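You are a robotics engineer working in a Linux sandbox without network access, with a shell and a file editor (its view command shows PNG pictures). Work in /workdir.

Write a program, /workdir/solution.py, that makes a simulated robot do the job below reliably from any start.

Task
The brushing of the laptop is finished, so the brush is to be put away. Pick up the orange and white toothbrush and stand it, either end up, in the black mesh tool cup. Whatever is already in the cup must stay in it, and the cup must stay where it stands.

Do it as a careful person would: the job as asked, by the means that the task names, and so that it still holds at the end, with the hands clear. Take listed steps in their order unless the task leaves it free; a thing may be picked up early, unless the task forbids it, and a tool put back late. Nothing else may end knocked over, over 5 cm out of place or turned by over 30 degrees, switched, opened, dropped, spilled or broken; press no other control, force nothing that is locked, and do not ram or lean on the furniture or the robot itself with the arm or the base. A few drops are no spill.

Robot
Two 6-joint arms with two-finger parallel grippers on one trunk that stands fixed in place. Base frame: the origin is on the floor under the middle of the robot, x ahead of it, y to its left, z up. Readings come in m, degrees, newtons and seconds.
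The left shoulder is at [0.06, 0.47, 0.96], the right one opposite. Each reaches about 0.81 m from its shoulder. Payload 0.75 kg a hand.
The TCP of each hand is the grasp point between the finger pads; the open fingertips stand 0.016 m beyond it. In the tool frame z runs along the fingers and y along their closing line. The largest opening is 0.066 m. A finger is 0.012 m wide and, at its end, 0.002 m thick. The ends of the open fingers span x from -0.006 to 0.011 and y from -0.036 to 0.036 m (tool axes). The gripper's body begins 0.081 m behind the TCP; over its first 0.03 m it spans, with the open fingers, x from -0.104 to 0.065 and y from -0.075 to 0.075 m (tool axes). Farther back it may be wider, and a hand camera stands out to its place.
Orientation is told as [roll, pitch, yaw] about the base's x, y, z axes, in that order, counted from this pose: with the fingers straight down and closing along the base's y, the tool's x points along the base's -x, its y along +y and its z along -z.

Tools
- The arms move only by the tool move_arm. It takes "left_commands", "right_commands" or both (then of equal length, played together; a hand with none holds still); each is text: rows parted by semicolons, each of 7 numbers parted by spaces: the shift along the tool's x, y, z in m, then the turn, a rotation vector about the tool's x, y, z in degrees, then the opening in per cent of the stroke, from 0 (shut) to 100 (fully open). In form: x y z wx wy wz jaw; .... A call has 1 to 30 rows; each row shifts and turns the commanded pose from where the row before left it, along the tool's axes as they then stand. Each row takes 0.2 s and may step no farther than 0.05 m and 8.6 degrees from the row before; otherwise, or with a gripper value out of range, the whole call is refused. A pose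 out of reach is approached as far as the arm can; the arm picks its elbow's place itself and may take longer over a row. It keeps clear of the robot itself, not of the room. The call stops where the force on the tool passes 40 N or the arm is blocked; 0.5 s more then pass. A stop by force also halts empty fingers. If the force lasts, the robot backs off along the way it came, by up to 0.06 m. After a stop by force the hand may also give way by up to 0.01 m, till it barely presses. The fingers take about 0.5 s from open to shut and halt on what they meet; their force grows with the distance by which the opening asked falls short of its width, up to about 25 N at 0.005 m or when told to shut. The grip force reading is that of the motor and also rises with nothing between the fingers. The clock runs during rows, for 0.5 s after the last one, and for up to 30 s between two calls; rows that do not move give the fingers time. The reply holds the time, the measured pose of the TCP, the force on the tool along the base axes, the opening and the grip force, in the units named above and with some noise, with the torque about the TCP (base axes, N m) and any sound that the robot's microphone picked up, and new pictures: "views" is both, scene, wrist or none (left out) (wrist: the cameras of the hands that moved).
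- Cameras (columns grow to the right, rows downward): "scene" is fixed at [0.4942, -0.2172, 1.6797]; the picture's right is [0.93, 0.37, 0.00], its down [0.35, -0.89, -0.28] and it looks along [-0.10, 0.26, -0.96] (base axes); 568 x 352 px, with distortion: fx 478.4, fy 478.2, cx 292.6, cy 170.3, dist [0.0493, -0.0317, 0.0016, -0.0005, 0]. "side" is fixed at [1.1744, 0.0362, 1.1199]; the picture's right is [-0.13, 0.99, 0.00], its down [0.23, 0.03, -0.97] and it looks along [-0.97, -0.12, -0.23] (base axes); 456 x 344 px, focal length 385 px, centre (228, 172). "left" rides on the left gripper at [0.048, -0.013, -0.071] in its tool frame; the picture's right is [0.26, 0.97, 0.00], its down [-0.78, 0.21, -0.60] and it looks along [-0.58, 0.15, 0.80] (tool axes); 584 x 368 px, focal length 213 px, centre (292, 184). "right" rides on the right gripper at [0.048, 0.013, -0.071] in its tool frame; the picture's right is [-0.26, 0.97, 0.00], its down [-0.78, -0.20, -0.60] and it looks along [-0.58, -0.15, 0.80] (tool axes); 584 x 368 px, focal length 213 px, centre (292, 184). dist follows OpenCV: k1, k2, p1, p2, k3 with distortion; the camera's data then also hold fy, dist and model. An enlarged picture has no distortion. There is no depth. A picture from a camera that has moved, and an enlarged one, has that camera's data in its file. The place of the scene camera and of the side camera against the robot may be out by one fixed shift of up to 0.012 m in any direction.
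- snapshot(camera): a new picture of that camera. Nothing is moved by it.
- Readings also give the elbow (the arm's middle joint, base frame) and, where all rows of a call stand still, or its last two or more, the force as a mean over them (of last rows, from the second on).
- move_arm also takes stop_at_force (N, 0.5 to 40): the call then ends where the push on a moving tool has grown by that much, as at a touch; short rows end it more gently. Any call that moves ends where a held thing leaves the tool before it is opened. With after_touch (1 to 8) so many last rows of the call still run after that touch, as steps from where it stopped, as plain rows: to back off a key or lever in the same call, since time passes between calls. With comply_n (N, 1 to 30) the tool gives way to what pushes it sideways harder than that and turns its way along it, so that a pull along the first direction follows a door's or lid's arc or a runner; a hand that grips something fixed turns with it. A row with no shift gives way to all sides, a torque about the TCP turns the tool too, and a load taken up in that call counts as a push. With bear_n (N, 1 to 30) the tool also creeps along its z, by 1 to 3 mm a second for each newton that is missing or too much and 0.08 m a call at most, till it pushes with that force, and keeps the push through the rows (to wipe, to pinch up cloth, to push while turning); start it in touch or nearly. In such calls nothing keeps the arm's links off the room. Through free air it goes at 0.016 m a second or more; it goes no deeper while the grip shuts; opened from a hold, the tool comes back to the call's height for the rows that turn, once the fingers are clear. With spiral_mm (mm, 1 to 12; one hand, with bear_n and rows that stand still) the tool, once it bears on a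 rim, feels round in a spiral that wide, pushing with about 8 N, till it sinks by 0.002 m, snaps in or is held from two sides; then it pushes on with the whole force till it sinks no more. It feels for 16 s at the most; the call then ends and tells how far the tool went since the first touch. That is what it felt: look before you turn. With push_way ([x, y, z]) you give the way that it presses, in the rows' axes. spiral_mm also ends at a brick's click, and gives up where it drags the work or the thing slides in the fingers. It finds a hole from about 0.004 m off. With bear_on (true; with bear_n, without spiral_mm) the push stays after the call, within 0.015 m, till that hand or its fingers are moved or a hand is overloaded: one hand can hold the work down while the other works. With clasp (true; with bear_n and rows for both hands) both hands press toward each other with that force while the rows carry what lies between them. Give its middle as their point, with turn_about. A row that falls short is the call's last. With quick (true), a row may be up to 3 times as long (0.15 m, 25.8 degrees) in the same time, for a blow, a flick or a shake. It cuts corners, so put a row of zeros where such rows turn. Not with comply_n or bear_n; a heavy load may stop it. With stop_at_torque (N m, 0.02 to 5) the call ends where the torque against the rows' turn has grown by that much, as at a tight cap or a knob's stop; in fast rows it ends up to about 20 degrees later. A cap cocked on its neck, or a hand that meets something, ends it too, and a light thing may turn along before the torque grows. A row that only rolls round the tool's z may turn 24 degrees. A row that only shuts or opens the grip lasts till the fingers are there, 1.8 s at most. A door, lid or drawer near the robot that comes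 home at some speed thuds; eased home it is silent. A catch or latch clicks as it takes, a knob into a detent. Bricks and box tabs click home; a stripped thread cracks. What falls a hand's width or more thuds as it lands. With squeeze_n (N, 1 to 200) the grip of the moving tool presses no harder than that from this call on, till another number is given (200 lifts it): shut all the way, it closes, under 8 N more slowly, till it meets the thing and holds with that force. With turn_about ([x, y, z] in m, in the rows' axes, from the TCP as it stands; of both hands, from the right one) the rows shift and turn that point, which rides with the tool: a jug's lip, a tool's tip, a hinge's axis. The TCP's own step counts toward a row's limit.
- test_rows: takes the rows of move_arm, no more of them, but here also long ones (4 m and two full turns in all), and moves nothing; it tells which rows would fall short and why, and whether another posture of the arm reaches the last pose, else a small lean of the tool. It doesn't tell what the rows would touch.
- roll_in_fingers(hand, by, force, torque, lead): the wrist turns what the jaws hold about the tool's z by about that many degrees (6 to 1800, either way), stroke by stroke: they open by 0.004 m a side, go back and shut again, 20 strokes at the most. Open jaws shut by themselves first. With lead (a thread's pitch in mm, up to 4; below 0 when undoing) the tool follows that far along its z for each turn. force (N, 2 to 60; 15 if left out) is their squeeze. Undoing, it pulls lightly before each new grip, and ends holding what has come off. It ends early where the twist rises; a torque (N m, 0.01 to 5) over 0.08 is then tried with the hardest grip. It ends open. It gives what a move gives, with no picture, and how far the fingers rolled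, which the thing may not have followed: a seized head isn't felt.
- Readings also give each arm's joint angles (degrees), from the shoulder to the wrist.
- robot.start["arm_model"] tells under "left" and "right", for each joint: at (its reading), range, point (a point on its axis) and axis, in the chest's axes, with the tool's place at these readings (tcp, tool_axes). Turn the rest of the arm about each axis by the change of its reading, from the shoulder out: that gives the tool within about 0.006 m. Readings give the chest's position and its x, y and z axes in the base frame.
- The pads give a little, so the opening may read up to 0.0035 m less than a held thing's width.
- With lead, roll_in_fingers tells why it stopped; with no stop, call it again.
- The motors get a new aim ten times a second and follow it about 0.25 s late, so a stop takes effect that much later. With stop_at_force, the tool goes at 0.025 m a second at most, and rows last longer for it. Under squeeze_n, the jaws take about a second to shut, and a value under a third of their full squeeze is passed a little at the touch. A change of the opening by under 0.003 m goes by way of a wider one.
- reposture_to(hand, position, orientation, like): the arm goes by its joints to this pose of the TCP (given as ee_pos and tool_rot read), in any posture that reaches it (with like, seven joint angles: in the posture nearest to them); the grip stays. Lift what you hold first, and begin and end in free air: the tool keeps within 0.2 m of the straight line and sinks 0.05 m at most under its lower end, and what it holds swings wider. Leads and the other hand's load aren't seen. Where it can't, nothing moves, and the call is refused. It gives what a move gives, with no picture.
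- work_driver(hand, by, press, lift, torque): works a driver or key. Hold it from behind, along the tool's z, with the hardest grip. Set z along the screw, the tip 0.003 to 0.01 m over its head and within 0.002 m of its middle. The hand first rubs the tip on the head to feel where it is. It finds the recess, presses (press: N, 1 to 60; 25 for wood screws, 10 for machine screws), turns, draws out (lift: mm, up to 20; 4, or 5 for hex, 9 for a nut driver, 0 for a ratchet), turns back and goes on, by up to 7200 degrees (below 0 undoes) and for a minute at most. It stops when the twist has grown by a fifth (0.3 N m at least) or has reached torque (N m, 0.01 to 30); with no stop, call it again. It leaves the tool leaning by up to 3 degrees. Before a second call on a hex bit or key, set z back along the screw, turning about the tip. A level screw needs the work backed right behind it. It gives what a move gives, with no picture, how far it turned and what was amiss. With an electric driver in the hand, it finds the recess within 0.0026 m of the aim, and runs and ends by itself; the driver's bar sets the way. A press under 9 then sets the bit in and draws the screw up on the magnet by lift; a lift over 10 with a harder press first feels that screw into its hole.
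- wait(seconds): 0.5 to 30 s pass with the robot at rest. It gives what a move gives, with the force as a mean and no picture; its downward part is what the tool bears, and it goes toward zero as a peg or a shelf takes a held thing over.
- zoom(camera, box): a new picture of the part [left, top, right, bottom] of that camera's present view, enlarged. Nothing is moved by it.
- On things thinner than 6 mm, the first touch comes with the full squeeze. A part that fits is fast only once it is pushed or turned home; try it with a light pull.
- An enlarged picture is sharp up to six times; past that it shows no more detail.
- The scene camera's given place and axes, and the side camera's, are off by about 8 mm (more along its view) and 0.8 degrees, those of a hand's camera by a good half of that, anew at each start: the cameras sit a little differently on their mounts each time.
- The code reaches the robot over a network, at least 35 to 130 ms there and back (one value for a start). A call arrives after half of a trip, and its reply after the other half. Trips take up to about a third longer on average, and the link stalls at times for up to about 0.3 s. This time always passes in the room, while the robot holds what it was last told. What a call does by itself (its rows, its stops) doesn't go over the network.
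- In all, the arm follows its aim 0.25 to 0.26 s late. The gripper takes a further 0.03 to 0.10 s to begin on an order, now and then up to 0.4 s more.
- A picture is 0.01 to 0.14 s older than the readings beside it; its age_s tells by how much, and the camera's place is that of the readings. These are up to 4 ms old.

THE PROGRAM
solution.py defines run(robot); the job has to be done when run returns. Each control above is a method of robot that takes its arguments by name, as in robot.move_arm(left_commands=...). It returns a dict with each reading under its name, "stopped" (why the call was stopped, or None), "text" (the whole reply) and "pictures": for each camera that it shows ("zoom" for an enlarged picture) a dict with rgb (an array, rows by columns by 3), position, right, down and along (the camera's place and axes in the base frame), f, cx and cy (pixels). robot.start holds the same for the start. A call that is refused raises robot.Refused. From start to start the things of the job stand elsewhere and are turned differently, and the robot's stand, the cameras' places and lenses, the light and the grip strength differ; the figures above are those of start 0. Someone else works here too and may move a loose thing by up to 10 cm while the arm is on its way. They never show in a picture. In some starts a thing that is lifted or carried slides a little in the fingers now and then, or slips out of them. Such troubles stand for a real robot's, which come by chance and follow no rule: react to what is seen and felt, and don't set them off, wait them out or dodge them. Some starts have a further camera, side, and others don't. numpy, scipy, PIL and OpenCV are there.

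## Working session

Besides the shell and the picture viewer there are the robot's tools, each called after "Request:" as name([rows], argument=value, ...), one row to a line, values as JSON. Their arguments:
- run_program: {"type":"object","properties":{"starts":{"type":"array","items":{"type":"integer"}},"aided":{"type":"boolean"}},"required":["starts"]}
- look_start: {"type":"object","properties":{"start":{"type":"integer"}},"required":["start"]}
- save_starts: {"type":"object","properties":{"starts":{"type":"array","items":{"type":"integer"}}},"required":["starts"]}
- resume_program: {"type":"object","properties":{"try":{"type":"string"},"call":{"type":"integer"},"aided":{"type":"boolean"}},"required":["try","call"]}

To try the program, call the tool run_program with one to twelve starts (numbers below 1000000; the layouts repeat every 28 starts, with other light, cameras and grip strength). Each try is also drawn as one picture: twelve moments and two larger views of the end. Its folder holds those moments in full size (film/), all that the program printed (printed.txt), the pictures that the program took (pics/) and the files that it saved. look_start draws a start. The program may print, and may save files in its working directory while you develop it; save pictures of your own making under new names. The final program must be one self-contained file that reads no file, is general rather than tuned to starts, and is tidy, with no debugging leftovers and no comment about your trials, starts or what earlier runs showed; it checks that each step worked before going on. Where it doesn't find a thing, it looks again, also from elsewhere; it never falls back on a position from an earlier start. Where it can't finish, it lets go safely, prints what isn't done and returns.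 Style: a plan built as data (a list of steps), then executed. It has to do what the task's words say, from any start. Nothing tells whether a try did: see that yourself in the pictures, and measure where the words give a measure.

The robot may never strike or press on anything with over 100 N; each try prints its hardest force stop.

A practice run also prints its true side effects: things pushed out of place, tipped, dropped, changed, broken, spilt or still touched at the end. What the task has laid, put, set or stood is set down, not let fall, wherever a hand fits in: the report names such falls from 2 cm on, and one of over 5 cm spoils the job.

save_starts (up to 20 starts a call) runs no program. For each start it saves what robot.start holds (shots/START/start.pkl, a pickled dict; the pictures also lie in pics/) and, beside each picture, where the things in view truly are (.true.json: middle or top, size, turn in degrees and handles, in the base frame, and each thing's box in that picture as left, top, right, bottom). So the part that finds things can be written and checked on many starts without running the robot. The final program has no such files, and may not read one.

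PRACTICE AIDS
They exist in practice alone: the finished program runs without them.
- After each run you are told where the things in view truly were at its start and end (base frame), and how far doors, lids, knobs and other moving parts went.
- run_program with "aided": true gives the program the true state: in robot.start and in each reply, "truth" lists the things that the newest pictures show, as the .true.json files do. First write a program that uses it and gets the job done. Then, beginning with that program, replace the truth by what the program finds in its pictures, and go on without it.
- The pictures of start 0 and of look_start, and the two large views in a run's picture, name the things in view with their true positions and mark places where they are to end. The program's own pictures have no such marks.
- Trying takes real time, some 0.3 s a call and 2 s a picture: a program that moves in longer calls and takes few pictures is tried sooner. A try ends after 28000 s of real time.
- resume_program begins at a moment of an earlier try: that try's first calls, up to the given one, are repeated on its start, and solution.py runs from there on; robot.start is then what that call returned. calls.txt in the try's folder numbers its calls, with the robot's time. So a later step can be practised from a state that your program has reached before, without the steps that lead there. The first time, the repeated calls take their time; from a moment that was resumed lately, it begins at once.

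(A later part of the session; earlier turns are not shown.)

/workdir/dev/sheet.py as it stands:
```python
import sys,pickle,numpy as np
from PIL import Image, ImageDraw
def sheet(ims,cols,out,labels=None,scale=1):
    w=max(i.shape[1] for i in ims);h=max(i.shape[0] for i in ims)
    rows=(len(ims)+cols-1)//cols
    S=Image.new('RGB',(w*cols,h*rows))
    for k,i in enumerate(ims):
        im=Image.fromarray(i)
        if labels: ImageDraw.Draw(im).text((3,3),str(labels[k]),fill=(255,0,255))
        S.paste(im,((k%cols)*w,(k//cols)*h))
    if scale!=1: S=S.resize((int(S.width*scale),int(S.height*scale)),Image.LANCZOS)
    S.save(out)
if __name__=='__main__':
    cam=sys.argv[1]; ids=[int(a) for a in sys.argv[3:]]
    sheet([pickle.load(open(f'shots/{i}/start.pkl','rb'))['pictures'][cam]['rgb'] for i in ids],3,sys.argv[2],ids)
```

View /tmp/a.png

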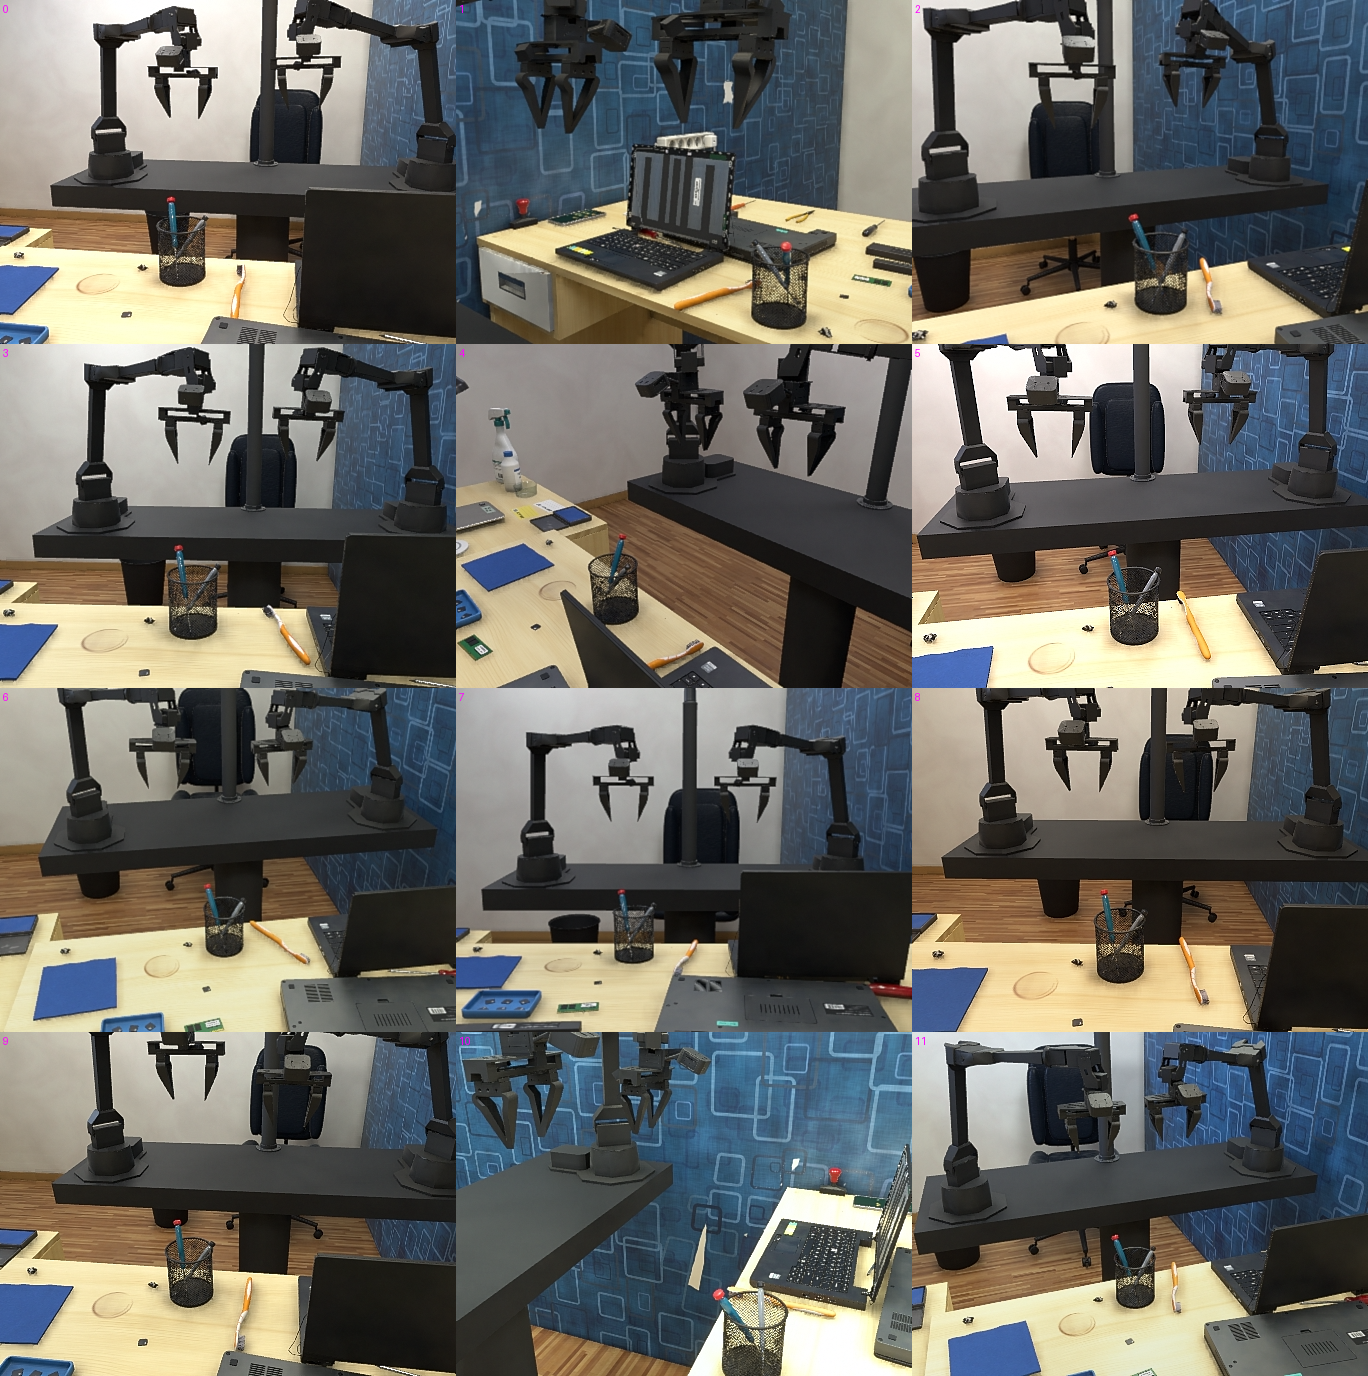

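View /tmp/b.png

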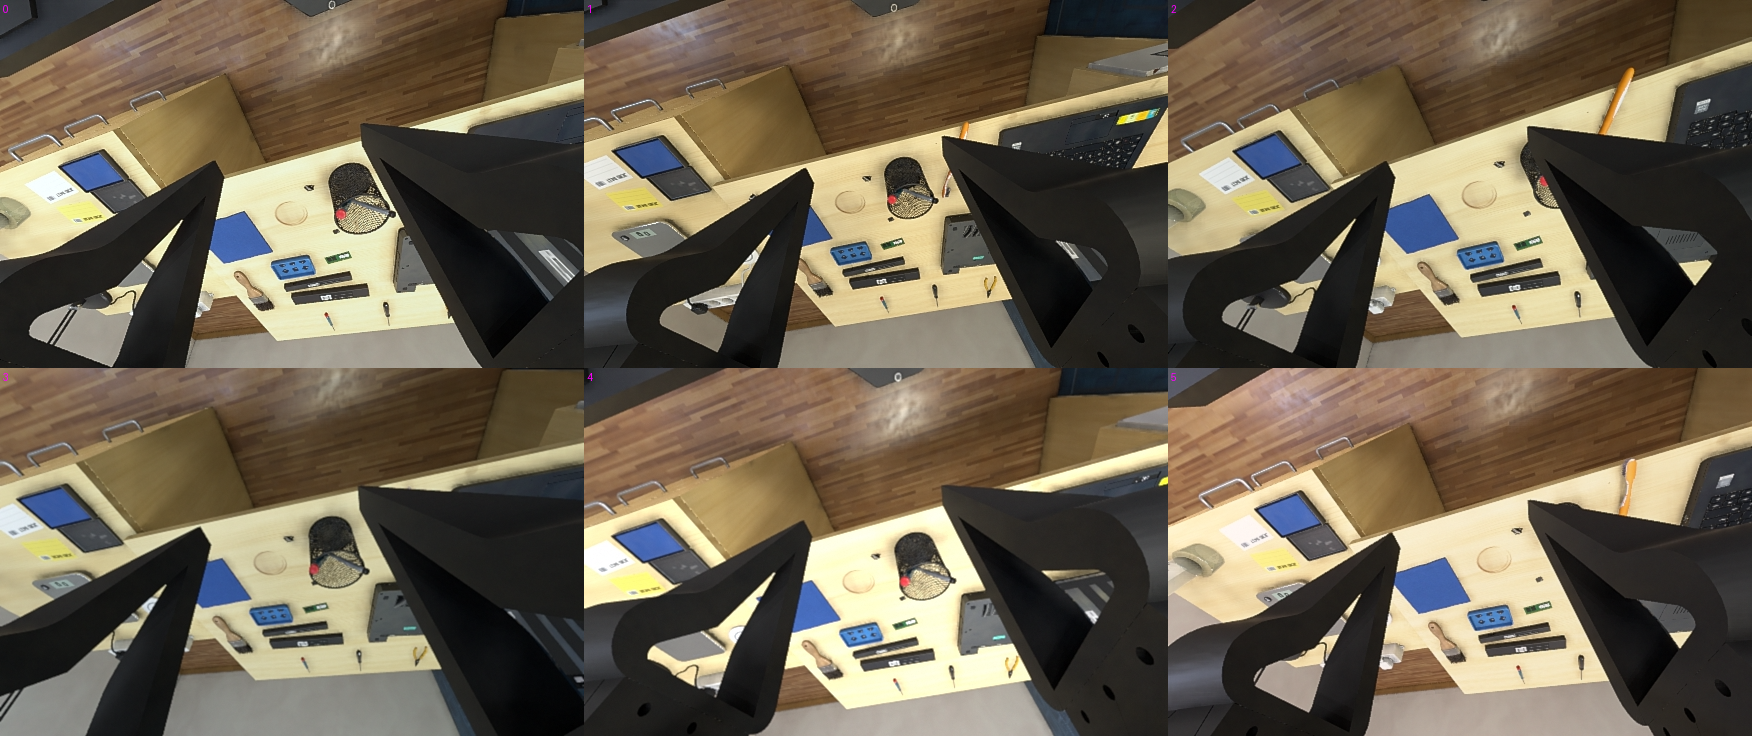

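```bash
cd /workdir; cat > /tmp/l.py <<'E'
import json,pickle,glob,numpy as np
from scipy.spatial.transform import Rotation as Ro
np.set_printoptions(precision=3,suppress=True,linewidth=200)
R0=np.diag([-1.,1,-1])
for i in range(40):
    s=pickle.load(open(f'shots/{i}/start.pkl','rb'))
    R=Ro.from_euler('xyz',s['right_tool_rot'],degrees=True).as_matrix()@R0
    p=s['pictures']['right']; sc=s['pictures']['scene']
    print(i,R.T@(p['position']-s['right_ee_pos']),R.T@p['along'],p['f'],p['rgb'].shape[:2],'dist' in p,'| scene',sc['f'],sc.get('model'),sc['rgb'].shape[:2], s['right_grip_width'])
m=s['arm_model']['right'];P=np.array(m['point'])
print(np.linalg.norm(P[3]-P[1]),np.linalg.norm(P[5]-P[3]),np.linalg.norm(m['tcp']-P[5]))
E
python3 /tmp/l.py
```

```text
0 [ 0.047  0.013 -0.072] [-0.577 -0.152  0.803] 213.4 (368, 584) False | scene 478.4 radial (352, 568) 0.066
1 [ 0.048  0.012 -0.072] [-0.577 -0.151  0.803] 213.4 (368, 584) False | scene 478.4 radial (352, 568) 0.066
2 [ 0.047  0.013 -0.072] [-0.577 -0.155  0.802] 213.4 (368, 584) False | scene 478.4 radial (352, 568) 0.066
3 [ 0.048  0.014 -0.072] [-0.577 -0.153  0.802] 213.4 (368, 584) False | scene 458.1 radial (352, 568) 0.0659
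4 [ 0.048  0.013 -0.072] [-0.577 -0.153  0.803] 213.4 (368, 584) False | scene 463.5 radial (352, 568) 0.0658
5 [ 0.049  0.013 -0.072] [-0.576 -0.155  0.803] 213.4 (368, 584) False | scene 478.4 radial (352, 568) 0.0661
6 [ 0.048  0.012 -0.072] [-0.577 -0.154  0.802] 213.4 (368, 584) False | scene 478.4 radial (352, 568) 0.066
7 [ 0.049  0.013 -0.072] [-0.576 -0.151  0.803] 213.4 (368, 584) False | scene 464.5 radial (352, 568) 0.0661
8 [ 0.049  0.013 -0.072] [-0.577 -0.153  0.803] 213.4 (368, 584) False | scene 478.4 radial (352, 568) 0.0658
9 [ 0.048  0.012 -0.072] [-0.576 -0.155  0.803] 213.4 (368, 584) False | scene 478.4 radial (352, 568) 0.066
10 [ 0.049  0.013 -0.072] [-0.576 -0.152  0.803] 213.4 (368, 584) False | scene 432.7 radial (352, 568) 0.0658
11 [ 0.049  0.012 -0.072] [-0.577 -0.152  0.803] 213.4 (368, 584) False | scene 478.4 radial (352, 568) 0.0662
12 [ 0.048  0.012 -0.072] [-0.577 -0.153  0.802] 213.4 (368, 584) False | scene 478.4 radial (352, 568) 0.0661
13 [ 0.048  0.013 -0.071] [-0.577 -0.153  0.802] 213.4 (368, 584) False | scene 478.4 radial (352, 568) 0.0661
14 [ 0.048  0.013 -0.072] [-0.577 -0.153  0.802] 213.4 (368, 584) False | scene 478.4 radial (352, 568) 0.0657
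15 [ 0.048  0.013 -0.072] [-0.577 -0.153  0.802] 213.4 (368, 584) False | scene 430.6 radial (352, 568) 0.0662
16 [ 0.047  0.013 -0.072] [-0.577 -0.152  0.803] 213.4 (368, 584) False | scene 478.4 radial (352, 568) 0.0659
17 [ 0.048  0.012 -0.072] [-0.576 -0.154  0.803] 213.4 (368, 584) False | scene 449.0 radial (352, 568) 0.0659
18 [ 0.049  0.012 -0.072] [-0.576 -0.153  0.803] 213.4 (368, 584) False | scene 478.4 radial (352, 568) 0.0662
19 [ 0.048  0.014 -0.072] [-0.577 -0.151  0.803] 213.4 (368, 584) False | scene 407.0 radial (352, 568) 0.0659
20 [ 0.049  0.013 -0.072] [-0.577 -0.154  0.802] 213.4 (368, 584) False | scene 447.7 radial (352, 568) 0.0658
21 [ 0.048  0.013 -0.072] [-0.577 -0.154  0.802] 213.4 (368, 584) False | scene 473.6 radial (352, 568) 0.0659
22 [ 0.048  0.012 -0.072] [-0.576 -0.152  0.803] 213.4 (368, 584) False | scene 478.4 radial (352, 568) 0.0662
23 [ 0.048  0.013 -0.072] [-0.577 -0.152  0.803] 213.4 (368, 584) False | scene 463.6 radial (352, 568) 0.0658
24 [ 0.047  0.013 -0.072] [-0.577 -0.153  0.802] 213.4 (368, 584) False | scene 478.4 radial (352, 568) 0.0662
25 [ 0.048  0.012 -0.072] [-0.578 -0.154  0.801] 213.4 (368, 584) False | scene 478.4 radial (352, 568) 0.0656
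26 [ 0.048  0.012 -0.072] [-0.577 -0.153  0.802] 213.4 (368, 584) False | scene 460.7 radial (352, 568) 0.0662
27 [ 0.047  0.012 -0.072] [-0.578 -0.152  0.802] 213.4 (368, 584) False | scene 475.4 radial (352, 568) 0.0661
28 [ 0.047  0.012 -0.073] [-0.577 -0.15   0.803] 213.4 (368, 584) False | scene 478.4 radial (352, 568) 0.0656
29 [ 0.049  0.013 -0.072] [-0.577 -0.153  0.803] 213.4 (368, 584) False | scene 478.4 radial (352, 568) 0.0661
30 [ 0.048  0.013 -0.072] [-0.577 -0.154  0.802] 213.4 (368, 584) False | scene 478.4 radial (352, 568) 0.066
31 [ 0.048  0.012 -0.072] [-0.577 -0.153  0.802] 213.4 (368, 584) False | scene 478.4 radial (352, 568) 0.066
32 [ 0.048  0.013 -0.072] [-0.575 -0.153  0.803] 213.4 (368, 584) False | scene 430.7 radial (352, 568) 0.066
33 [ 0.049  0.013 -0.072] [-0.577 -0.153  0.802] 213.4 (368, 584) False | scene 478.4 radial (352, 568) 0.0662
34 [ 0.048  0.014 -0.072] [-0.578 -0.153  0.801] 213.4 (368, 584) False | scene 471.4 radial (352, 568) 0.0662
35 [ 0.048  0.013 -0.072] [-0.577 -0.152  0.802] 213.4 (368, 584) False | scene 453.7 radial (352, 568) 0.0657
36 [ 0.048  0.014 -0.072] [-0.577 -0.154  0.802] 213.4 (368, 584) False | scene 478.4 radial (352, 568) 0.0662
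37 [ 0.048  0.012 -0.072] [-0.576 -0.152  0.803] 213.4 (368, 584) False | scene 478.4 radial (352, 568) 0.0657
38 [ 0.047  0.013 -0.072] [-0.575 -0.153  0.804] 213.4 (368, 584) False | scene 478.4 radial (352, 568) 0.0662
39 [ 0.048  0.013 -0.072] [-0.577 -0.153  0.802] 213.4 (368, 584) False | scene 478.4 radial (352, 568) 0.0657
0.3058046762232389 0.3000273820837025 0.19980923402085302
```

```bash
cd /workdir; cat > solution.py <<'E'
import numpy as np, pickle
from scipy.spatial.transform import Rotation as Ro
np.set_printoptions(precision=4,suppress=True,linewidth=200)
R0=np.diag([-1.,1,-1])
def pose(r,h): return np.array(r[h+'_ee_pos']), Ro.from_euler('xyz',r[h+'_tool_rot'],degrees=True).as_matrix()@R0
def rows(p0,Ra,p1,Rb,jaw,step=0.03,turn=7):
    rv=Ro.from_matrix(Ra.T@Rb).as_rotvec()
    n=max(1,int(np.ceil(max(np.linalg.norm(p1-p0)/step,np.degrees(np.linalg.norm(rv))/turn))))
    out=[]
    for i in range(n):
        R=Ra@Ro.from_rotvec(rv*i/n).as_matrix()
        out.append(list(R.T@(p1-p0)/n)+list(np.degrees(rv)/n)+[jaw])
    return out
def txt(rs): return '; '.join(' '.join('%.5f'%v for v in r) for r in rs)
def proj(c,P):
    d=np.array(P)-c['position']; z=d@c['along']
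    return np.array([c['cx']+c['f']*(d@c['right'])/z, c['cy']+c['f']*(d@c['down'])/z])
def tilt(yaw,th,flip=False):
    R=Ro.from_euler('yz',[-th,yaw],degrees=True).as_matrix()@R0
    return R@np.diag([-1.,-1,1]) if flip else R
def run(robot):
    s=robot.start; log=[]
    def zoom(cam,P,half):
        u=proj(s['pictures'][cam],P)
        r=robot.zoom(camera=cam,box=[int(u[0]-half*1.3),int(u[1]-half),int(u[0]+half*1.3),int(u[1]+half)])
        print({k:(v.shape if k=='rgb' else v) for k,v in r['pictures']['zoom'].items()}); log.append(r)
    zoom('scene',[0.583,-0.02,0.777],45)
    zoom('scene',[0.53,-0.13,0.84],38)
    zoom('side',[0.53,-0.13,0.84],50)
    cmd=pose(s,'right')
    def go(p,R,jaw=100,views='none',**kw):
        nonlocal cmd
        p=np.array(p,float)
        rs=rows(*cmd,p,R,jaw)
        for i in range(0,len(rs),30):
            r=robot.move_arm(right_commands=txt(rs[i:i+30]),views=views if i+30>=len(rs) else 'none',**kw)
        cmd=(p,R)
        q,Q=pose(r,'right')
        print('goal',p,'err',q-p,Ro.from_matrix(Q@R.T).as_rotvec(degrees=True),'F',r['right_ft_force'],r['right_joint angles'],r['stopped'],r['clock'])
        log.append(r); return r
    r=go([0.42,-0.05,1.0],tilt(0,0),views='both'); print(r['text']); print(list(r))
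    zoom('side',[0.42,-0.05,1.07],50)
    go([0.42,-0.05,1.0],tilt(0,0))
    go([0.42,-0.05,1.0],tilt(90,0),50)
    zoom('side',[0.42,-0.05,1.07],50)
    go([0.42,-0.05,1.0],tilt(0,0))
    go([0.48,-0.02,0.95],tilt(3,35),60,views='both')
    go([0.50,-0.02,0.88],tilt(3,35),60,views='both')
    go([0.52,-0.022,0.83],tilt(3,35),60,views='both')
    zoom('scene',[0.52,-0.02,0.83],60)
    zoom('side',[0.52,-0.02,0.85],60)
    for k in range(4): go([0.52,-0.022,0.83-0.002*(k+1)],tilt(3,35),60)
    for k in range(4): go([0.52,-0.022+0.002*(k+1),0.822],tilt(3,35),60)
    print(robot.test_rows(right_commands='0 0 0.2 0 0 0 50')['text'])
    pickle.dump(log,open('log.pkl','wb'))
E
```

```text
(no output)
```

Request:
run_program(starts=[0], aided=true)

```text
start 0: the program ran to its end; ended at 22 s after 23 calls; force stops 0; side effects: none; picture: runs/003_start0/film.png
truly, at the start (base frame, m): orange toothbrush middle [0.583, -0.02, 0.777], turned -177.0 degrees; mesh tool cup middle [0.53, -0.13, 0.82], turned -90.0 degrees; teal precision screwdriver middle [0.524, -0.146, 0.84], turned -98.0 degrees; grey precision screwdriver middle [0.54, -0.123, 0.83], turned -143.0 degrees; wad of old tape middle [0.519, -0.211, 0.775]; right click key middle [0.491, 0.227, 0.787], slid to -0.0 (shut 0.0, open 0.001); right arrow key middle [0.547, 0.105, 0.787], slid to -0.0 (shut 0.0, open 0.001); down arrow key middle [0.548, 0.126, 0.787], slid to -0.0 (shut 0.0, open 0.001); left arrow key middle [0.548, 0.146, 0.787], slid to -0.0 (shut 0.0, open 0.001); page down key middle [0.559, 0.105, 0.787], slid to -0.0 (shut 0.0, open 0.001); up arrow key middle [0.56, 0.125, 0.787], slid to -0.0 (shut 0.0, open 0.001); touchpad middle [0.518, 0.246, 0.787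], slid to -0.0 (shut 0.0, open 0.001); page up key middle [0.56, 0.146, 0.787], slid to -0.0 (shut 0.0, open 0.001); right ctrl key middle [0.558, 0.165, 0.787], slid to -0.0 (shut 0.0, open 0.001); menu key middle [0.559, 0.183, 0.787], slid to -0.0 (shut 0.0, open 0.001); right shift key middle [0.575, 0.119, 0.787], slid to -0.0 (shut 0.0, open 0.001)
truly, at the end (base frame, m): orange toothbrush middle [0.583, -0.02, 0.777], turned -177.0 degrees; mesh tool cup middle [0.53, -0.13, 0.82], turned -90.0 degrees; row of bristles middle [0.516, -0.026, 0.776], turned to -0.0 degrees (shut -55.0, open 55.0); row of bristles middle [0.513, -0.026, 0.776], turned to -0.0 degrees (shut -55.0, open 55.0); row of bristles middle [0.51, -0.026, 0.776], turned to -0.0 degrees (shut -55.0, open 55.0); row of bristles middle [0.507, -0.026, 0.776], turned to -0.0 degrees (shut -55.0, open 55.0); row of bristles middle [0.504, -0.026, 0.776], turned to -0.0 degrees (shut -55.0, open 55.0); row of bristles middle [0.501, -0.026, 0.776], turned to -0.0 degrees (shut -55.0, open 55.0); row of bristles middle [0.498, -0.027, 0.776], turned to -0.0 degrees (shut -55.0, open 55.0); row of bristles middle [0.495, -0.027, 0.776], turned to -0.0 degrees (shut -55.0, open 55.0); row of bristles middle [0.492, -0.027, 0.776], turned to -0.0 degrees (shut -55.0, open 55.0); grey precision screwdriver middle [0.54, -0.123, 0.83], turned -143.0 degrees; right arrow key middle [0.547, 0.105, 0.787], slid to -0.0 (shut 0.0, open 0.001); teal precision screwdriver middle [0.524, -0.146, 0.84], turned -98.0 degrees; page down key middle [0.559, 0.105, 0.787], slid to -0.0 (shut 0.0, open 0.001); right shift key middle [0.575, 0.119, 0.787], slid to -0.0 (shut 0.0, open 0.001)
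truly, parts that move: right click key slides from 0 (shut) to 1 (open) mm: -0 at the start, -0 to -0 on the way, -0 at the end; right arrow key slides from 0 (shut) to 1 (open) mm: -0 at the start, -0 to -0 on the way, -0 at the end; down arrow key slides from 0 (shut) to 1 (open) mm: -0 at the start, -0 to -0 on the way, -0 at the end; left arrow key slides from 0 (shut) to 1 (open) mm: -0 at the start, -0 to -0 on the way, -0 at the end; page down key slides from 0 (shut) to 1 (open) mm: -0 at the start, -0 to -0 on the way, -0 at the end; up arrow key slides from 0 (shut) to 1 (open) mm: -0 at the start, -0 to -0 on the way, -0 at the end; touchpad slides from 0 (shut) to 1 (open) mm: -0 at the start, -0 to -0 on the way, -0 at the end; page up key slides from 0 (shut) to 1 (open) mm: -0 at the start, -0 to -0 on the way, -0 at the end
0016 -0.0088] [-0.8031  0.5958  0.6042] F [-6.4, -6.4, -5.3] [49.4, 51.9, 0.0, 20.2, 0.0, 108.9, 48.8] None 10.0
goal [ 0.48 -0.02  0.95] err [-0.0002 -0.0012 -0.0197] [-1.6719  1.6021 -0.1667] F [15.9, 22.2, 0.2] [55.3, 42.9, 0.0, 55.1, -29.9, 64.6, 60.8] None 11.9
goal [ 0.5  -0.02  0.88] err [-0.0007  0.0012  0.0059] [-0.0053  0.0999  0.1   ] F [-3.3, -2.2, 3.7] [53.8, 46.9, 0.0, 56.9, -31.9, 56.8, 63.9] None 13.2
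goal [ 0.52  -0.022  0.83 ] err [-0.0005  0.001   0.0039] [-0.4381  0.4763  0.115 ] F [-13.7, -16.3, 3.1] [52.1, 53.8, 0.0, 53.8, -32.6, 53.2, 64.2] None 14.3
{'position': array([ 0.4942, -0.2172,  1.6797]), 'right': array([0.9305, 0.3664, 0.    ]), 'down': array([ 0.3521, -0.894 , -0.2772]), 'along': array([-0.1016,  0.2579, -0.9608]), 'f': 1402.1, 'cx': 131.0, 'cy': 65.3, 'age_s': 0.114, 'rgb': (351, 568, 3)}
{'position': array([1.1744, 0.0362, 1.1199]), 'right': array([-0.1278,  0.9918,  0.    ]), 'down': array([ 0.227 ,  0.0293, -0.9735]), 'along': array([-0.9655, -0.1244, -0.2289]), 'f': 1103.6, 'cx': 185.0, 'cy': -2.9, 'age_s': 0.13, 'rgb': (344, 456, 3)}
goal [ 0.52  -0.022  0.828] err [-0.0001  0.0015  0.0032] [-0.4323  0.3765  0.1146] F [-12.9, -17.7, 3.2] [52.0, 54.1, 0.0, 53.7, -32.7, 52.9, 64.4] None 15.4
goal [ 0.52  -0.022  0.826] err [0.0009 0.0023 0.0054] [-0.0053  0.0999  0.1   ] F [-3.7, -5.1, 5.3] [52.0, 54.2, 0.0, 53.7, -32.9, 52.6, 64.8] None 16.2
goal [ 0.52  -0.022  0.824] err [0.0006 0.0022 0.0041] [-0.0925  0.1954  0.0428] F [-7.6, -8.2, 4.1] [52.0, 54.5, 0.0, 53.7, -33.0, 52.4, 65.0] None 17.1
goal [ 0.52  -0.022  0.822] err [0.001  0.0025 0.0048] [0.0818 0.0043 0.0574] F [3.6, 6.1, 4.6] [52.0, 54.5, 0.0, 54.0, -33.2, 51.9, 65.3] None 18.0
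goal [ 0.52  -0.02   0.822] err [0.0009 0.0003 0.0028] [-0.0053  0.0999  0.1   ] F [-15.2, -19.5, 2.5] [52.0, 54.7, 0.0, 53.9, -33.2, 51.8, 65.3] None 18.8
goal [ 0.52  -0.018  0.822] err [ 0.0016 -0.0008  0.0025] [-0.0051  0.0999 -0.1   ] F [-15.2, -20.3, 2.1] [52.1, 55.1, 0.0, 53.2, -33.2, 52.2, 65.3] None 19.7
goal [ 0.52  -0.016  0.822] err [ 0.0018 -0.0008  0.0028] [-0.  -0.  -0.2] F [-15.5, -20.6, 1.3] [52.2, 55.6, 0.0, 52.4, -33.1, 52.6, 65.3] None 20.6
goal [ 0.52  -0.014  0.822] err [ 0.0017 -0.0011  0.003 ] [ 0.0818  0.0041 -0.1426] F [-16.3, -21.1, 2.1] [52.3, 55.8, 0.0, 51.7, -33.0, 53.0, 65.2] None 21.4
right hand would fall short: row 1 (row 1: joint 2 at its end (1 is at the shoulder); short by 0.13 m and 0.0 degrees; no clear posture reaches the last pose from here)
```

```bash
cd /workdir; ls runs/003_start0 runs/003_start0/*/; cat runs/003_start0/printed.txt | cut -c1-400 | head -40; cat runs/003_start0/calls.txt | cut -c1-150 | head
```

```text
runs/003_start0:
calls.txt
film
film.png
log.pkl
pics
printed.txt
solution.py

runs/003_start0/film/:
00_0s.png
01_2s.png
02_2s.png
03_10s.png
04_12s.png
05_12s.png
06_13s.png
07_13s.png
08_14s.png
09_20s.png
10_20s.png
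11_22s.png

runs/003_start0/pics/:
000_left.json
000_left.png
000_right.json
000_right.png
000_scene.json
000_scene.png
000_side.json
000_side.png
001_zoom.json
001_zoom.png
002_zoom.json
002_zoom.png
003_zoom.json
003_zoom.png
004_right.json
004_right.png
004_scene.json
004_scene.png
005_zoom.json
005_zoom.png
008_zoom.json
008_zoom.png
011_right.json
011_right.png
011_scene.json
011_scene.png
012_right.json
012_right.png
012_scene.json
012_scene.png
013_right.json
013_right.png
013_scene.json
013_scene.png
014_zoom.json
014_zoom.png
015_zoom.json
015_zoom.png
{'position': array([ 0.4942, -0.2172,  1.6797]), 'right': array([0.9305, 0.3664, 0.    ]), 'down': array([ 0.3521, -0.894 , -0.2772]), 'along': array([-0.1016,  0.2579, -0.9608]), 'f': 1869.9, 'cx': -31.4, 'cy': -37.8, 'age_s': 0.119, 'rgb': (351, 568, 3)}
{'position': array([ 0.4942, -0.2172,  1.6797]), 'right': array([0.9305, 0.3664, 0.    ]), 'down': array([ 0.3521, -0.894 , -0.2772]), 'along': array([-0.1016,  0.2579, -0.9608]), 'f': 2222.3, 'cx': 110.7, 'cy': -272.0, 'age_s': 0.112, 'rgb': (351, 568, 3)}
{'position': array([1.1744, 0.0362, 1.1199]), 'right': array([-0.1278,  0.9918,  0.    ]), 'down': array([ 0.227 ,  0.0293, -0.9735]), 'along': array([-0.9655, -0.1244, -0.2289]), 'f': 1324.4, 'cx': 382.8, 'cy': -55.0, 'age_s': 0.138, 'rgb': (344, 456, 3)}
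goal [ 0.42 -0.05  1.  ] err [0.0001 0.0015 0.0043] [ 0.5    -0.4     0.0017] F [-11.2, -14.7, -5.9] [49.5, 50.1, 0.0, 20.9, 0.0, 108.3, 49.4] None 2.3
clock: 2.3
left_ee_pos: [0.2754, 0.0908, 1.0776]
left_tool_rot: [0.7, 0.4, -0.1]
left_ft_force: [-5.7, 7.3, -7.3]
left_torque: [-0.28, -0.28, 0.0]
left_grip_width: 0.0661
left_finger_force: 0.2
left_joint angles: [60.4, 16.5, 0.0, 64.5, 0.0, 99.8, 60.3]
left_elbow: [0.1305, 0.3458, 1.2314]
right_ee_pos: [0.4201, -0.0485, 1.0043]
right_tool_rot: [0.5, -0.4, 0.0]
right_ft_force: [-11.2, -14.7, -5.9]
right_torque: [0.17, -0.12, 0.0]
right_grip_width: 0.066
right_finger_force: 0.1
right_joint angles: [49.5, 50.1, 0.0, 20.9, 0.0, 108.3, 49.4]
right_elbow: [0.2355, -0.2619, 1.1078]
right joints allow a turn about the tool's z of: [120.0, -220.0]
chest position: [-0.0, -0.0001, 0.96]
chest axes: [[1.0, 0.0, 0.0], [0.0, 1.0, 0.0], [0.0, 0.0, 1.0]]
['stopped', 'text', 'clock', 'left_ee_pos', 'left_tool_rot', 'left_ft_force', 'left_torque', 'left_grip_width', 'left_finger_force', 'left_joint angles', 'left_elbow', 'right_ee_pos', 'right_tool_rot', 'right_ft_force', 'right_torque', 'right_grip_width', 'right_finger_force', 'right_joint angles', 'right_elbow', "right joints allow a turn about the tool's z of", 'chest position', 'chest axes', 't
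{'position': array([1.1744, 0.0362, 1.1199]), 'right': array([-0.1278,  0.9918,  0.    ]), 'down': array([ 0.227 ,  0.0293, -0.9735]), 'along': array([-0.9655, -0.1244, -0.2289]), 'f': 1324.4, 'cx': 210.8, 'cy': 395.6, 'age_s': 0.115, 'rgb': (344, 456, 3)}
goal [ 0.42 -0.05  1.  ] err [0.0002 0.002  0.0023] [ 0.2    -0.2     0.0003] F [-12.8, -14.3, -5.2] [49.5, 51.4, 0.0, 18.9, 0.0, 109.5, 49.4] None 3.3
goal [ 0.42 -0.05  1.  ] err [-0.0001  0.0013 -0.0161] [-1.3977  1.3024 -0.2159] F [13.7, 15.8, 2.2] [49.5, 52.2, 0.0, 21.1, 0.0, 108.7, -40.3] None 6.6
{'position': array([1.1744, 0.0362, 1.1199]), 'right': array([-0.1278,  0.9918,  0.    ]), 'down': array([ 0.227 ,  0.0293, -0.9735]), 'along': array([-0.9655, -0.1244, -0.2289]), 'f': 1324.4, 'cx': 210.8, 'cy': 395.6, 'age_s': 0.125, 'rgb': (344, 456, 3)}
goal [ 0.42 -0.05  1.  ] err [ 0.0008  0.0016 -0.0088] [-0.8031  0.5958  0.6042] F [-6.4, -6.4, -5.3] [49.4, 51.9, 0.0, 20.2, 0.0, 108.9, 48.8] None 10.0
goal [ 0.48 -0.02  0.95] err [-0.0002 -0.0012 -0.0197] [-1.6719  1.6021 -0.1667] F [15.9, 22.2, 0.2] [55.3, 42.9, 0.0, 55.1, -29.9, 64.6, 60.8] None 11.9
goal [ 0.5  -0.02  0.88] err [-0.0007  0.0012  0.0059] [-0.0053  0.0999  0.1   ] F [-3.3, -2.2, 3.7] [53.8, 46.9, 0.0, 56.9, -31.9, 56.8, 63.9] None 13.2
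goal [ 0.52  -0.022  0.83 ] err [-0.0005  0.001   0.0039] [-0.4381  0.4763  0.115 ] F [-13.7, -16.3, 3.1] [52.1, 53.8, 0.0, 53.8, -32.6, 53.2, 64.2] None 14.3
{'position': array([ 0.4942, -0.2172,  1.6797]), 'right': array([0.9305, 0.3664, 0.    ]), 'down': array([ 0.3521, -0.894 , -0.2772]), 'along': array([-0.1016,  0.2579, -0.9608]), 'f': 1402.1, 'cx': 131.0, 'cy': 65.3, 'age_s': 0.114, 'rgb': (351, 568, 3)}
{'position': array([1.1744, 0.0362, 1.1199]), 'right': array([-0.1278,  0.9918,  0.    ]), 'down': array([ 0.227 ,  0.0293, -0.9735]), 'along': array([-0.9655, -0.1244, -0.2289]), 'f': 1103.6, 'cx': 185.0, 'cy': -2.9, 'age_s': 0.13, 'rgb': (344, 456, 3)}
goal [ 0.52  -0.022  0.828] err [-0.0001  0.0015  0.0032] [-0.4323  0.3765  0.1146] F [-12.9, -17.7, 3.2] [52.0, 54.1, 0.0, 53.7, -32.7, 52.9, 64.4] None 15.4
goal [ 0.52  -0.022  0.826] err [0.0009 0.0023 0.0054] [-0.0053  0.0999  0.1   ] F [-3.7, -5.1, 5.3] [52.0, 54.2, 0.0, 53.7, -32.9, 52.6, 64.8] None 16.2
goal [ 0.52  -0.022  0.824] err [0.0006 0.0022 0.0041] [-0.0925  0.1954  0.0428] F [-7.6, -8.2, 4.1] [52.0, 54.5, 0.0, 53.7, -33.0, 52.4, 65.0] None 17.1
goal [ 0.52  -0.022  0.822] err [0.001  0.0025 0.0048] [0.0818 0.0043 0.0574] F [3.6, 6.1, 4.6] [52.0, 54.5, 0.0, 54.0, -33.2, 51.9, 65.3] None 18.0
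goal [ 0.52  -0.02   0.822] err [0.0009 0.0003 0.0028] [-0.0053  0.0999  0.1   ] F [-15.2, -19.5, 2.5] [52.0, 54.7, 0.0, 53.9, -33.2, 51.8, 65.3] None 18.8
1 0.1 s zoom
2 0.2 s zoom
3 0.4 s zoom
4 2.3 s move_arm
5 2.5 s zoom
6 3.3 s move_arm
7 6.6 s move_arm
8 6.7 s zoom
9 10.0 s move_arm
10 11.9 s move_arm
```

View /workdir/runs/003_start0/film.png

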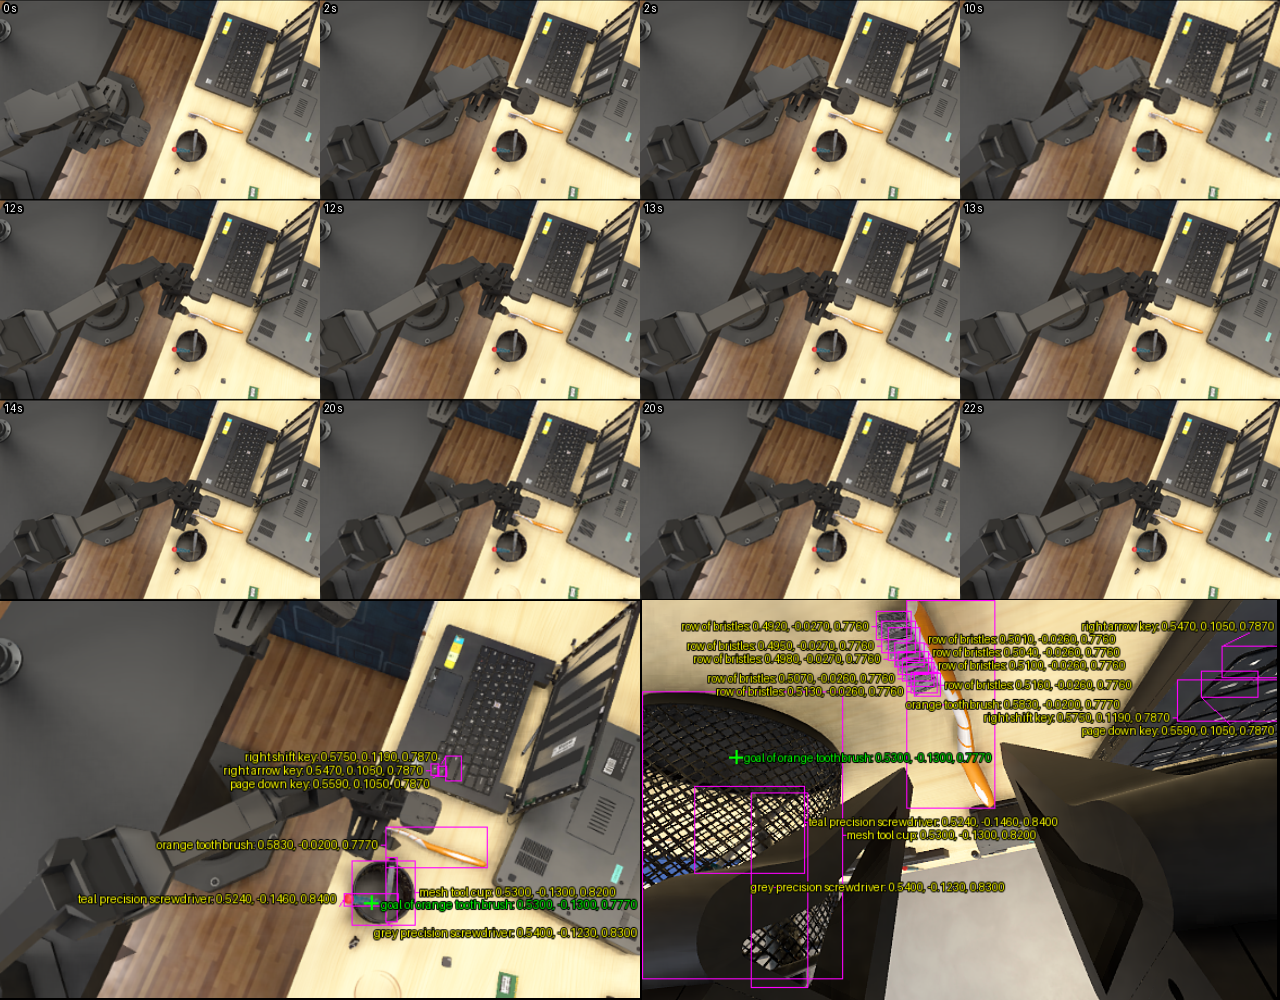

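```bash
cd /workdir; cat > dev/pics.py <<'E'
import sys,numpy as np
sys.path.insert(0,'/workdir/dev')
from sheet import sheet
from PIL import Image
import glob,os
d=sys.argv[1]; names=sys.argv[3:]
fs=[]
for n in names: fs+=sorted(glob.glob(f'{d}/{n}*.png'))
sheet([np.array(Image.open(f).convert('RGB')) for f in fs],3 if len(fs)!=4 else 2,sys.argv[2],[os.path.basename(f) for f in fs])
E
python3 dev/pics.py runs/003_start0/pics /tmp/a.png 001 002 003 005 008 014 015 011_r 012_r 013_r 004_r
```

```text
(no output)
```

View /tmp/a.png

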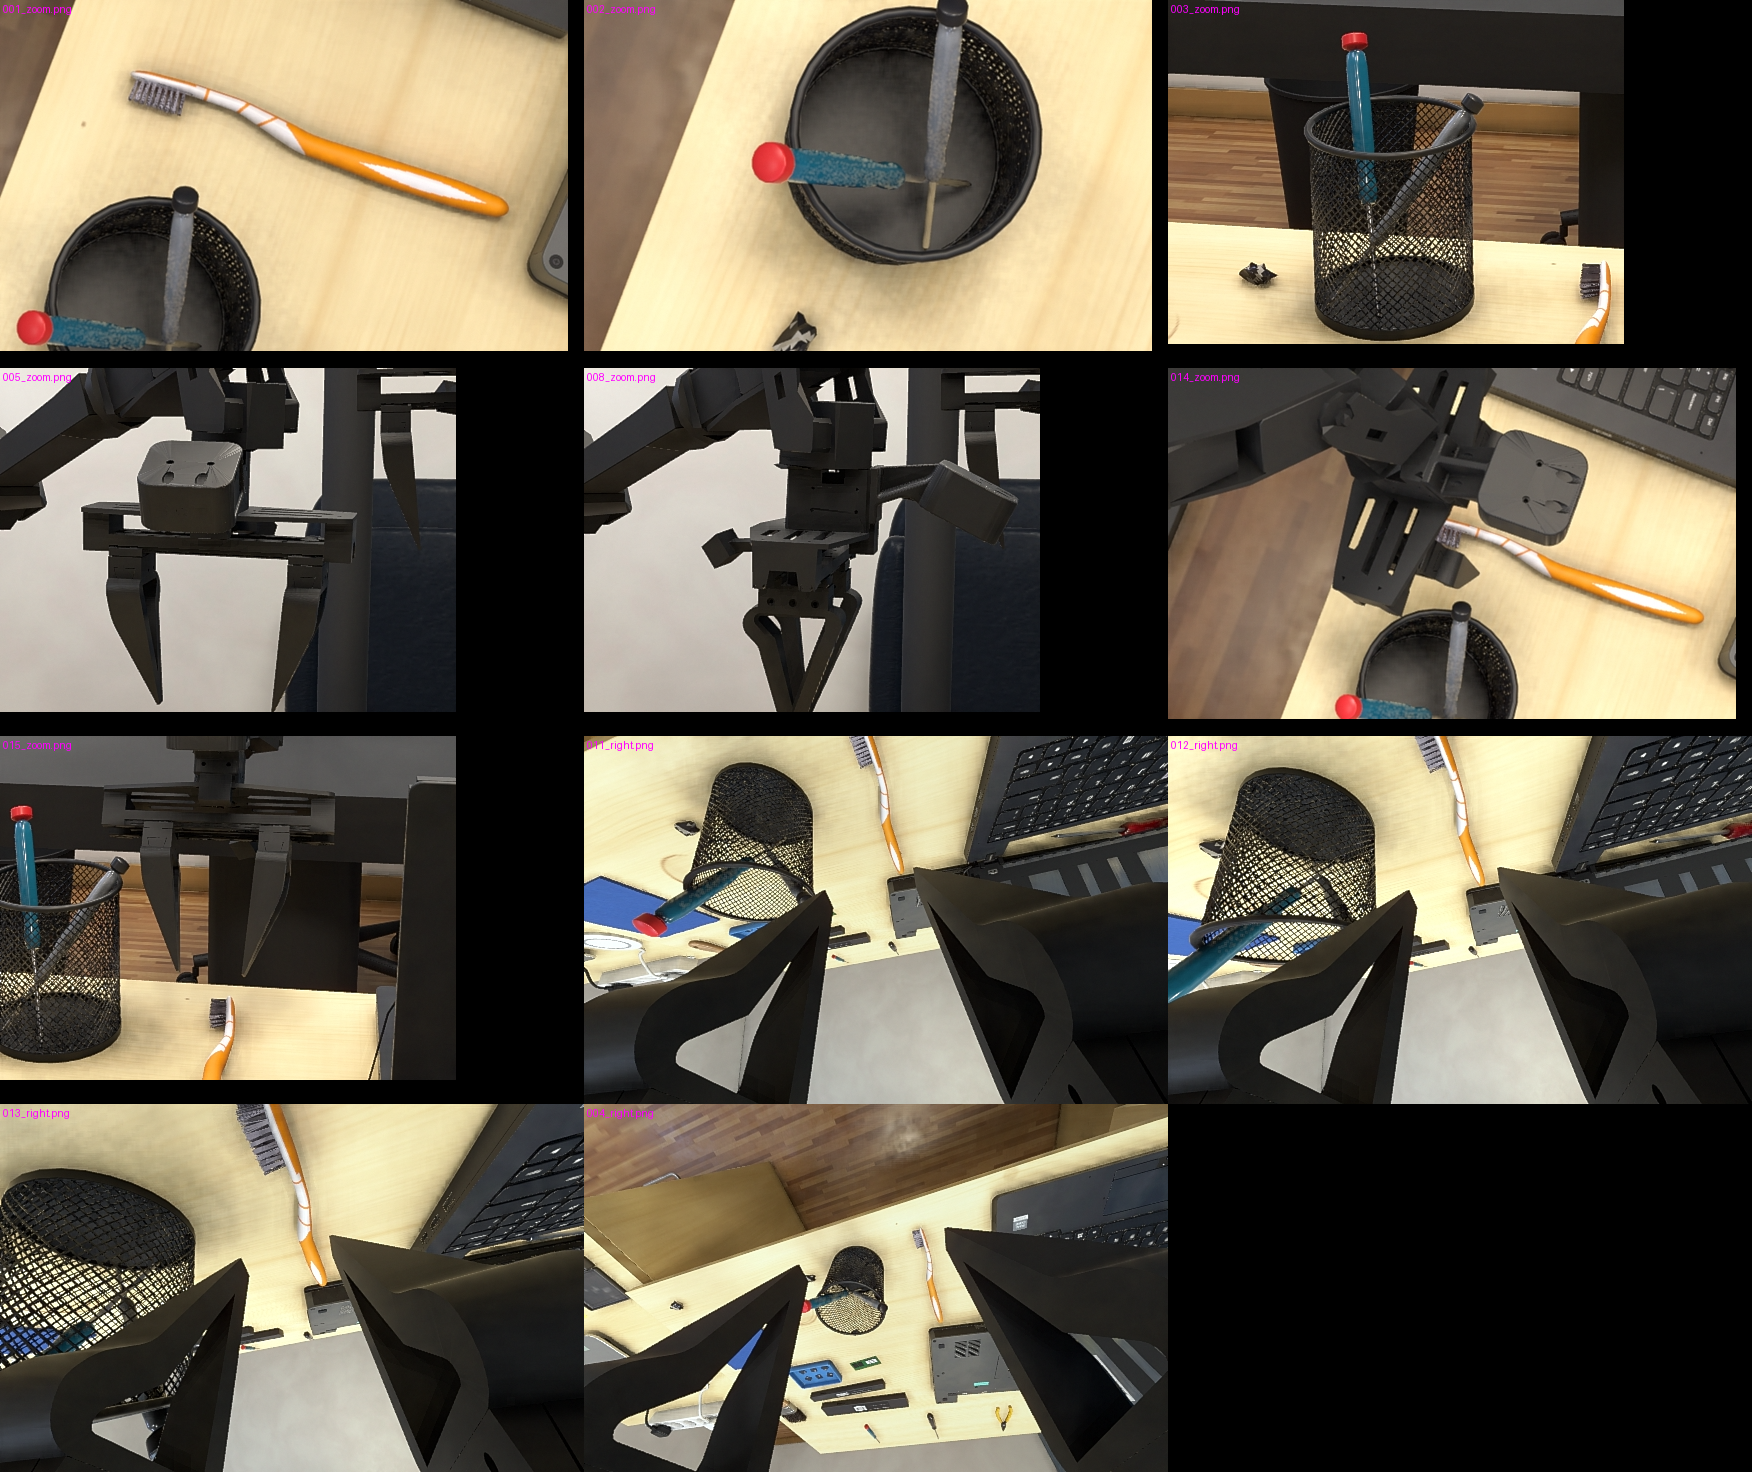

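```bash
cd /workdir; cat > dev/top.py <<'E'
import sys,pickle,json,numpy as np,cv2
sys.path.insert(0,'/workdir/dev')
from sheet import sheet
def project(c,P):
    d=np.asarray(P,float)-c['position']; z=d@c['along']
    x,y=(d@c['right'])/z,(d@c['down'])/z
    if 'dist' in c:
        k1,k2,p1,p2,k3=c['dist']; r2=x*x+y*y; g=1+r2*(k1+r2*(k2+r2*k3))
        x,y=x*g+2*p1*x*y+p2*(r2+2*x*x),y*g+p1*(r2+2*y*y)+2*p2*x*y
    return np.stack([c['cx']+c['f']*x,c['cy']+c.get('fy',c['f'])*y],-1)
def top(c,z=0.77,x=(0.35,0.85),y=(-0.4,0.4),res=0.0015):
    X,Y=np.meshgrid(np.arange(x[1],x[0],-res),np.arange(y[1],y[0],-res),indexing='ij')
    uv=project(c,np.stack([X,Y,X*0+z],-1)).astype(np.float32)
    return cv2.remap(c['rgb'],uv[...,0],uv[...,1],cv2.INTER_LINEAR)
if __name__=='__main__':
    ims=[];ids=[int(a) for a in sys.argv[1:]]
    for i in ids:
        s=pickle.load(open(f'shots/{i}/start.pkl','rb'))
        im=top(s['pictures']['scene']).copy()
        px=lambda x,y:(int((0.4-y)/0.0015),int((0.85-x)/0.0015))
        for x in np.arange(0.4,0.85,0.1):
            for y in np.arange(-0.3,0.4,0.1): cv2.drawMarker(im,px(x,y),(255,0,255),cv2.MARKER_CROSS,5)
        for t in json.load(open(f'shots/{i}/pics/000_scene.true.json'))['things']:
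            if 'brush' in t['name']:
                a=np.radians(t['yaw']);c=np.array(t['centre'][:2]);d=np.array([np.cos(a),np.sin(a)])*0.095
                cv2.line(im,px(*(c-d)),px(*(c+d)),(0,160,0),1); cv2.circle(im,px(*(c+d)),3,(0,160,0))
            if 'cup' in t['name']: cv2.circle(im,px(*t['centre'][:2]),int(0.044/0.0015),(0,255,0))
        ims.append(im)
    sheet(ims,3,'/tmp/a.png',ids)
E
python3 dev/top.py 0 2 4 6 8 10 14 19 27
```

```text
(no output)
```

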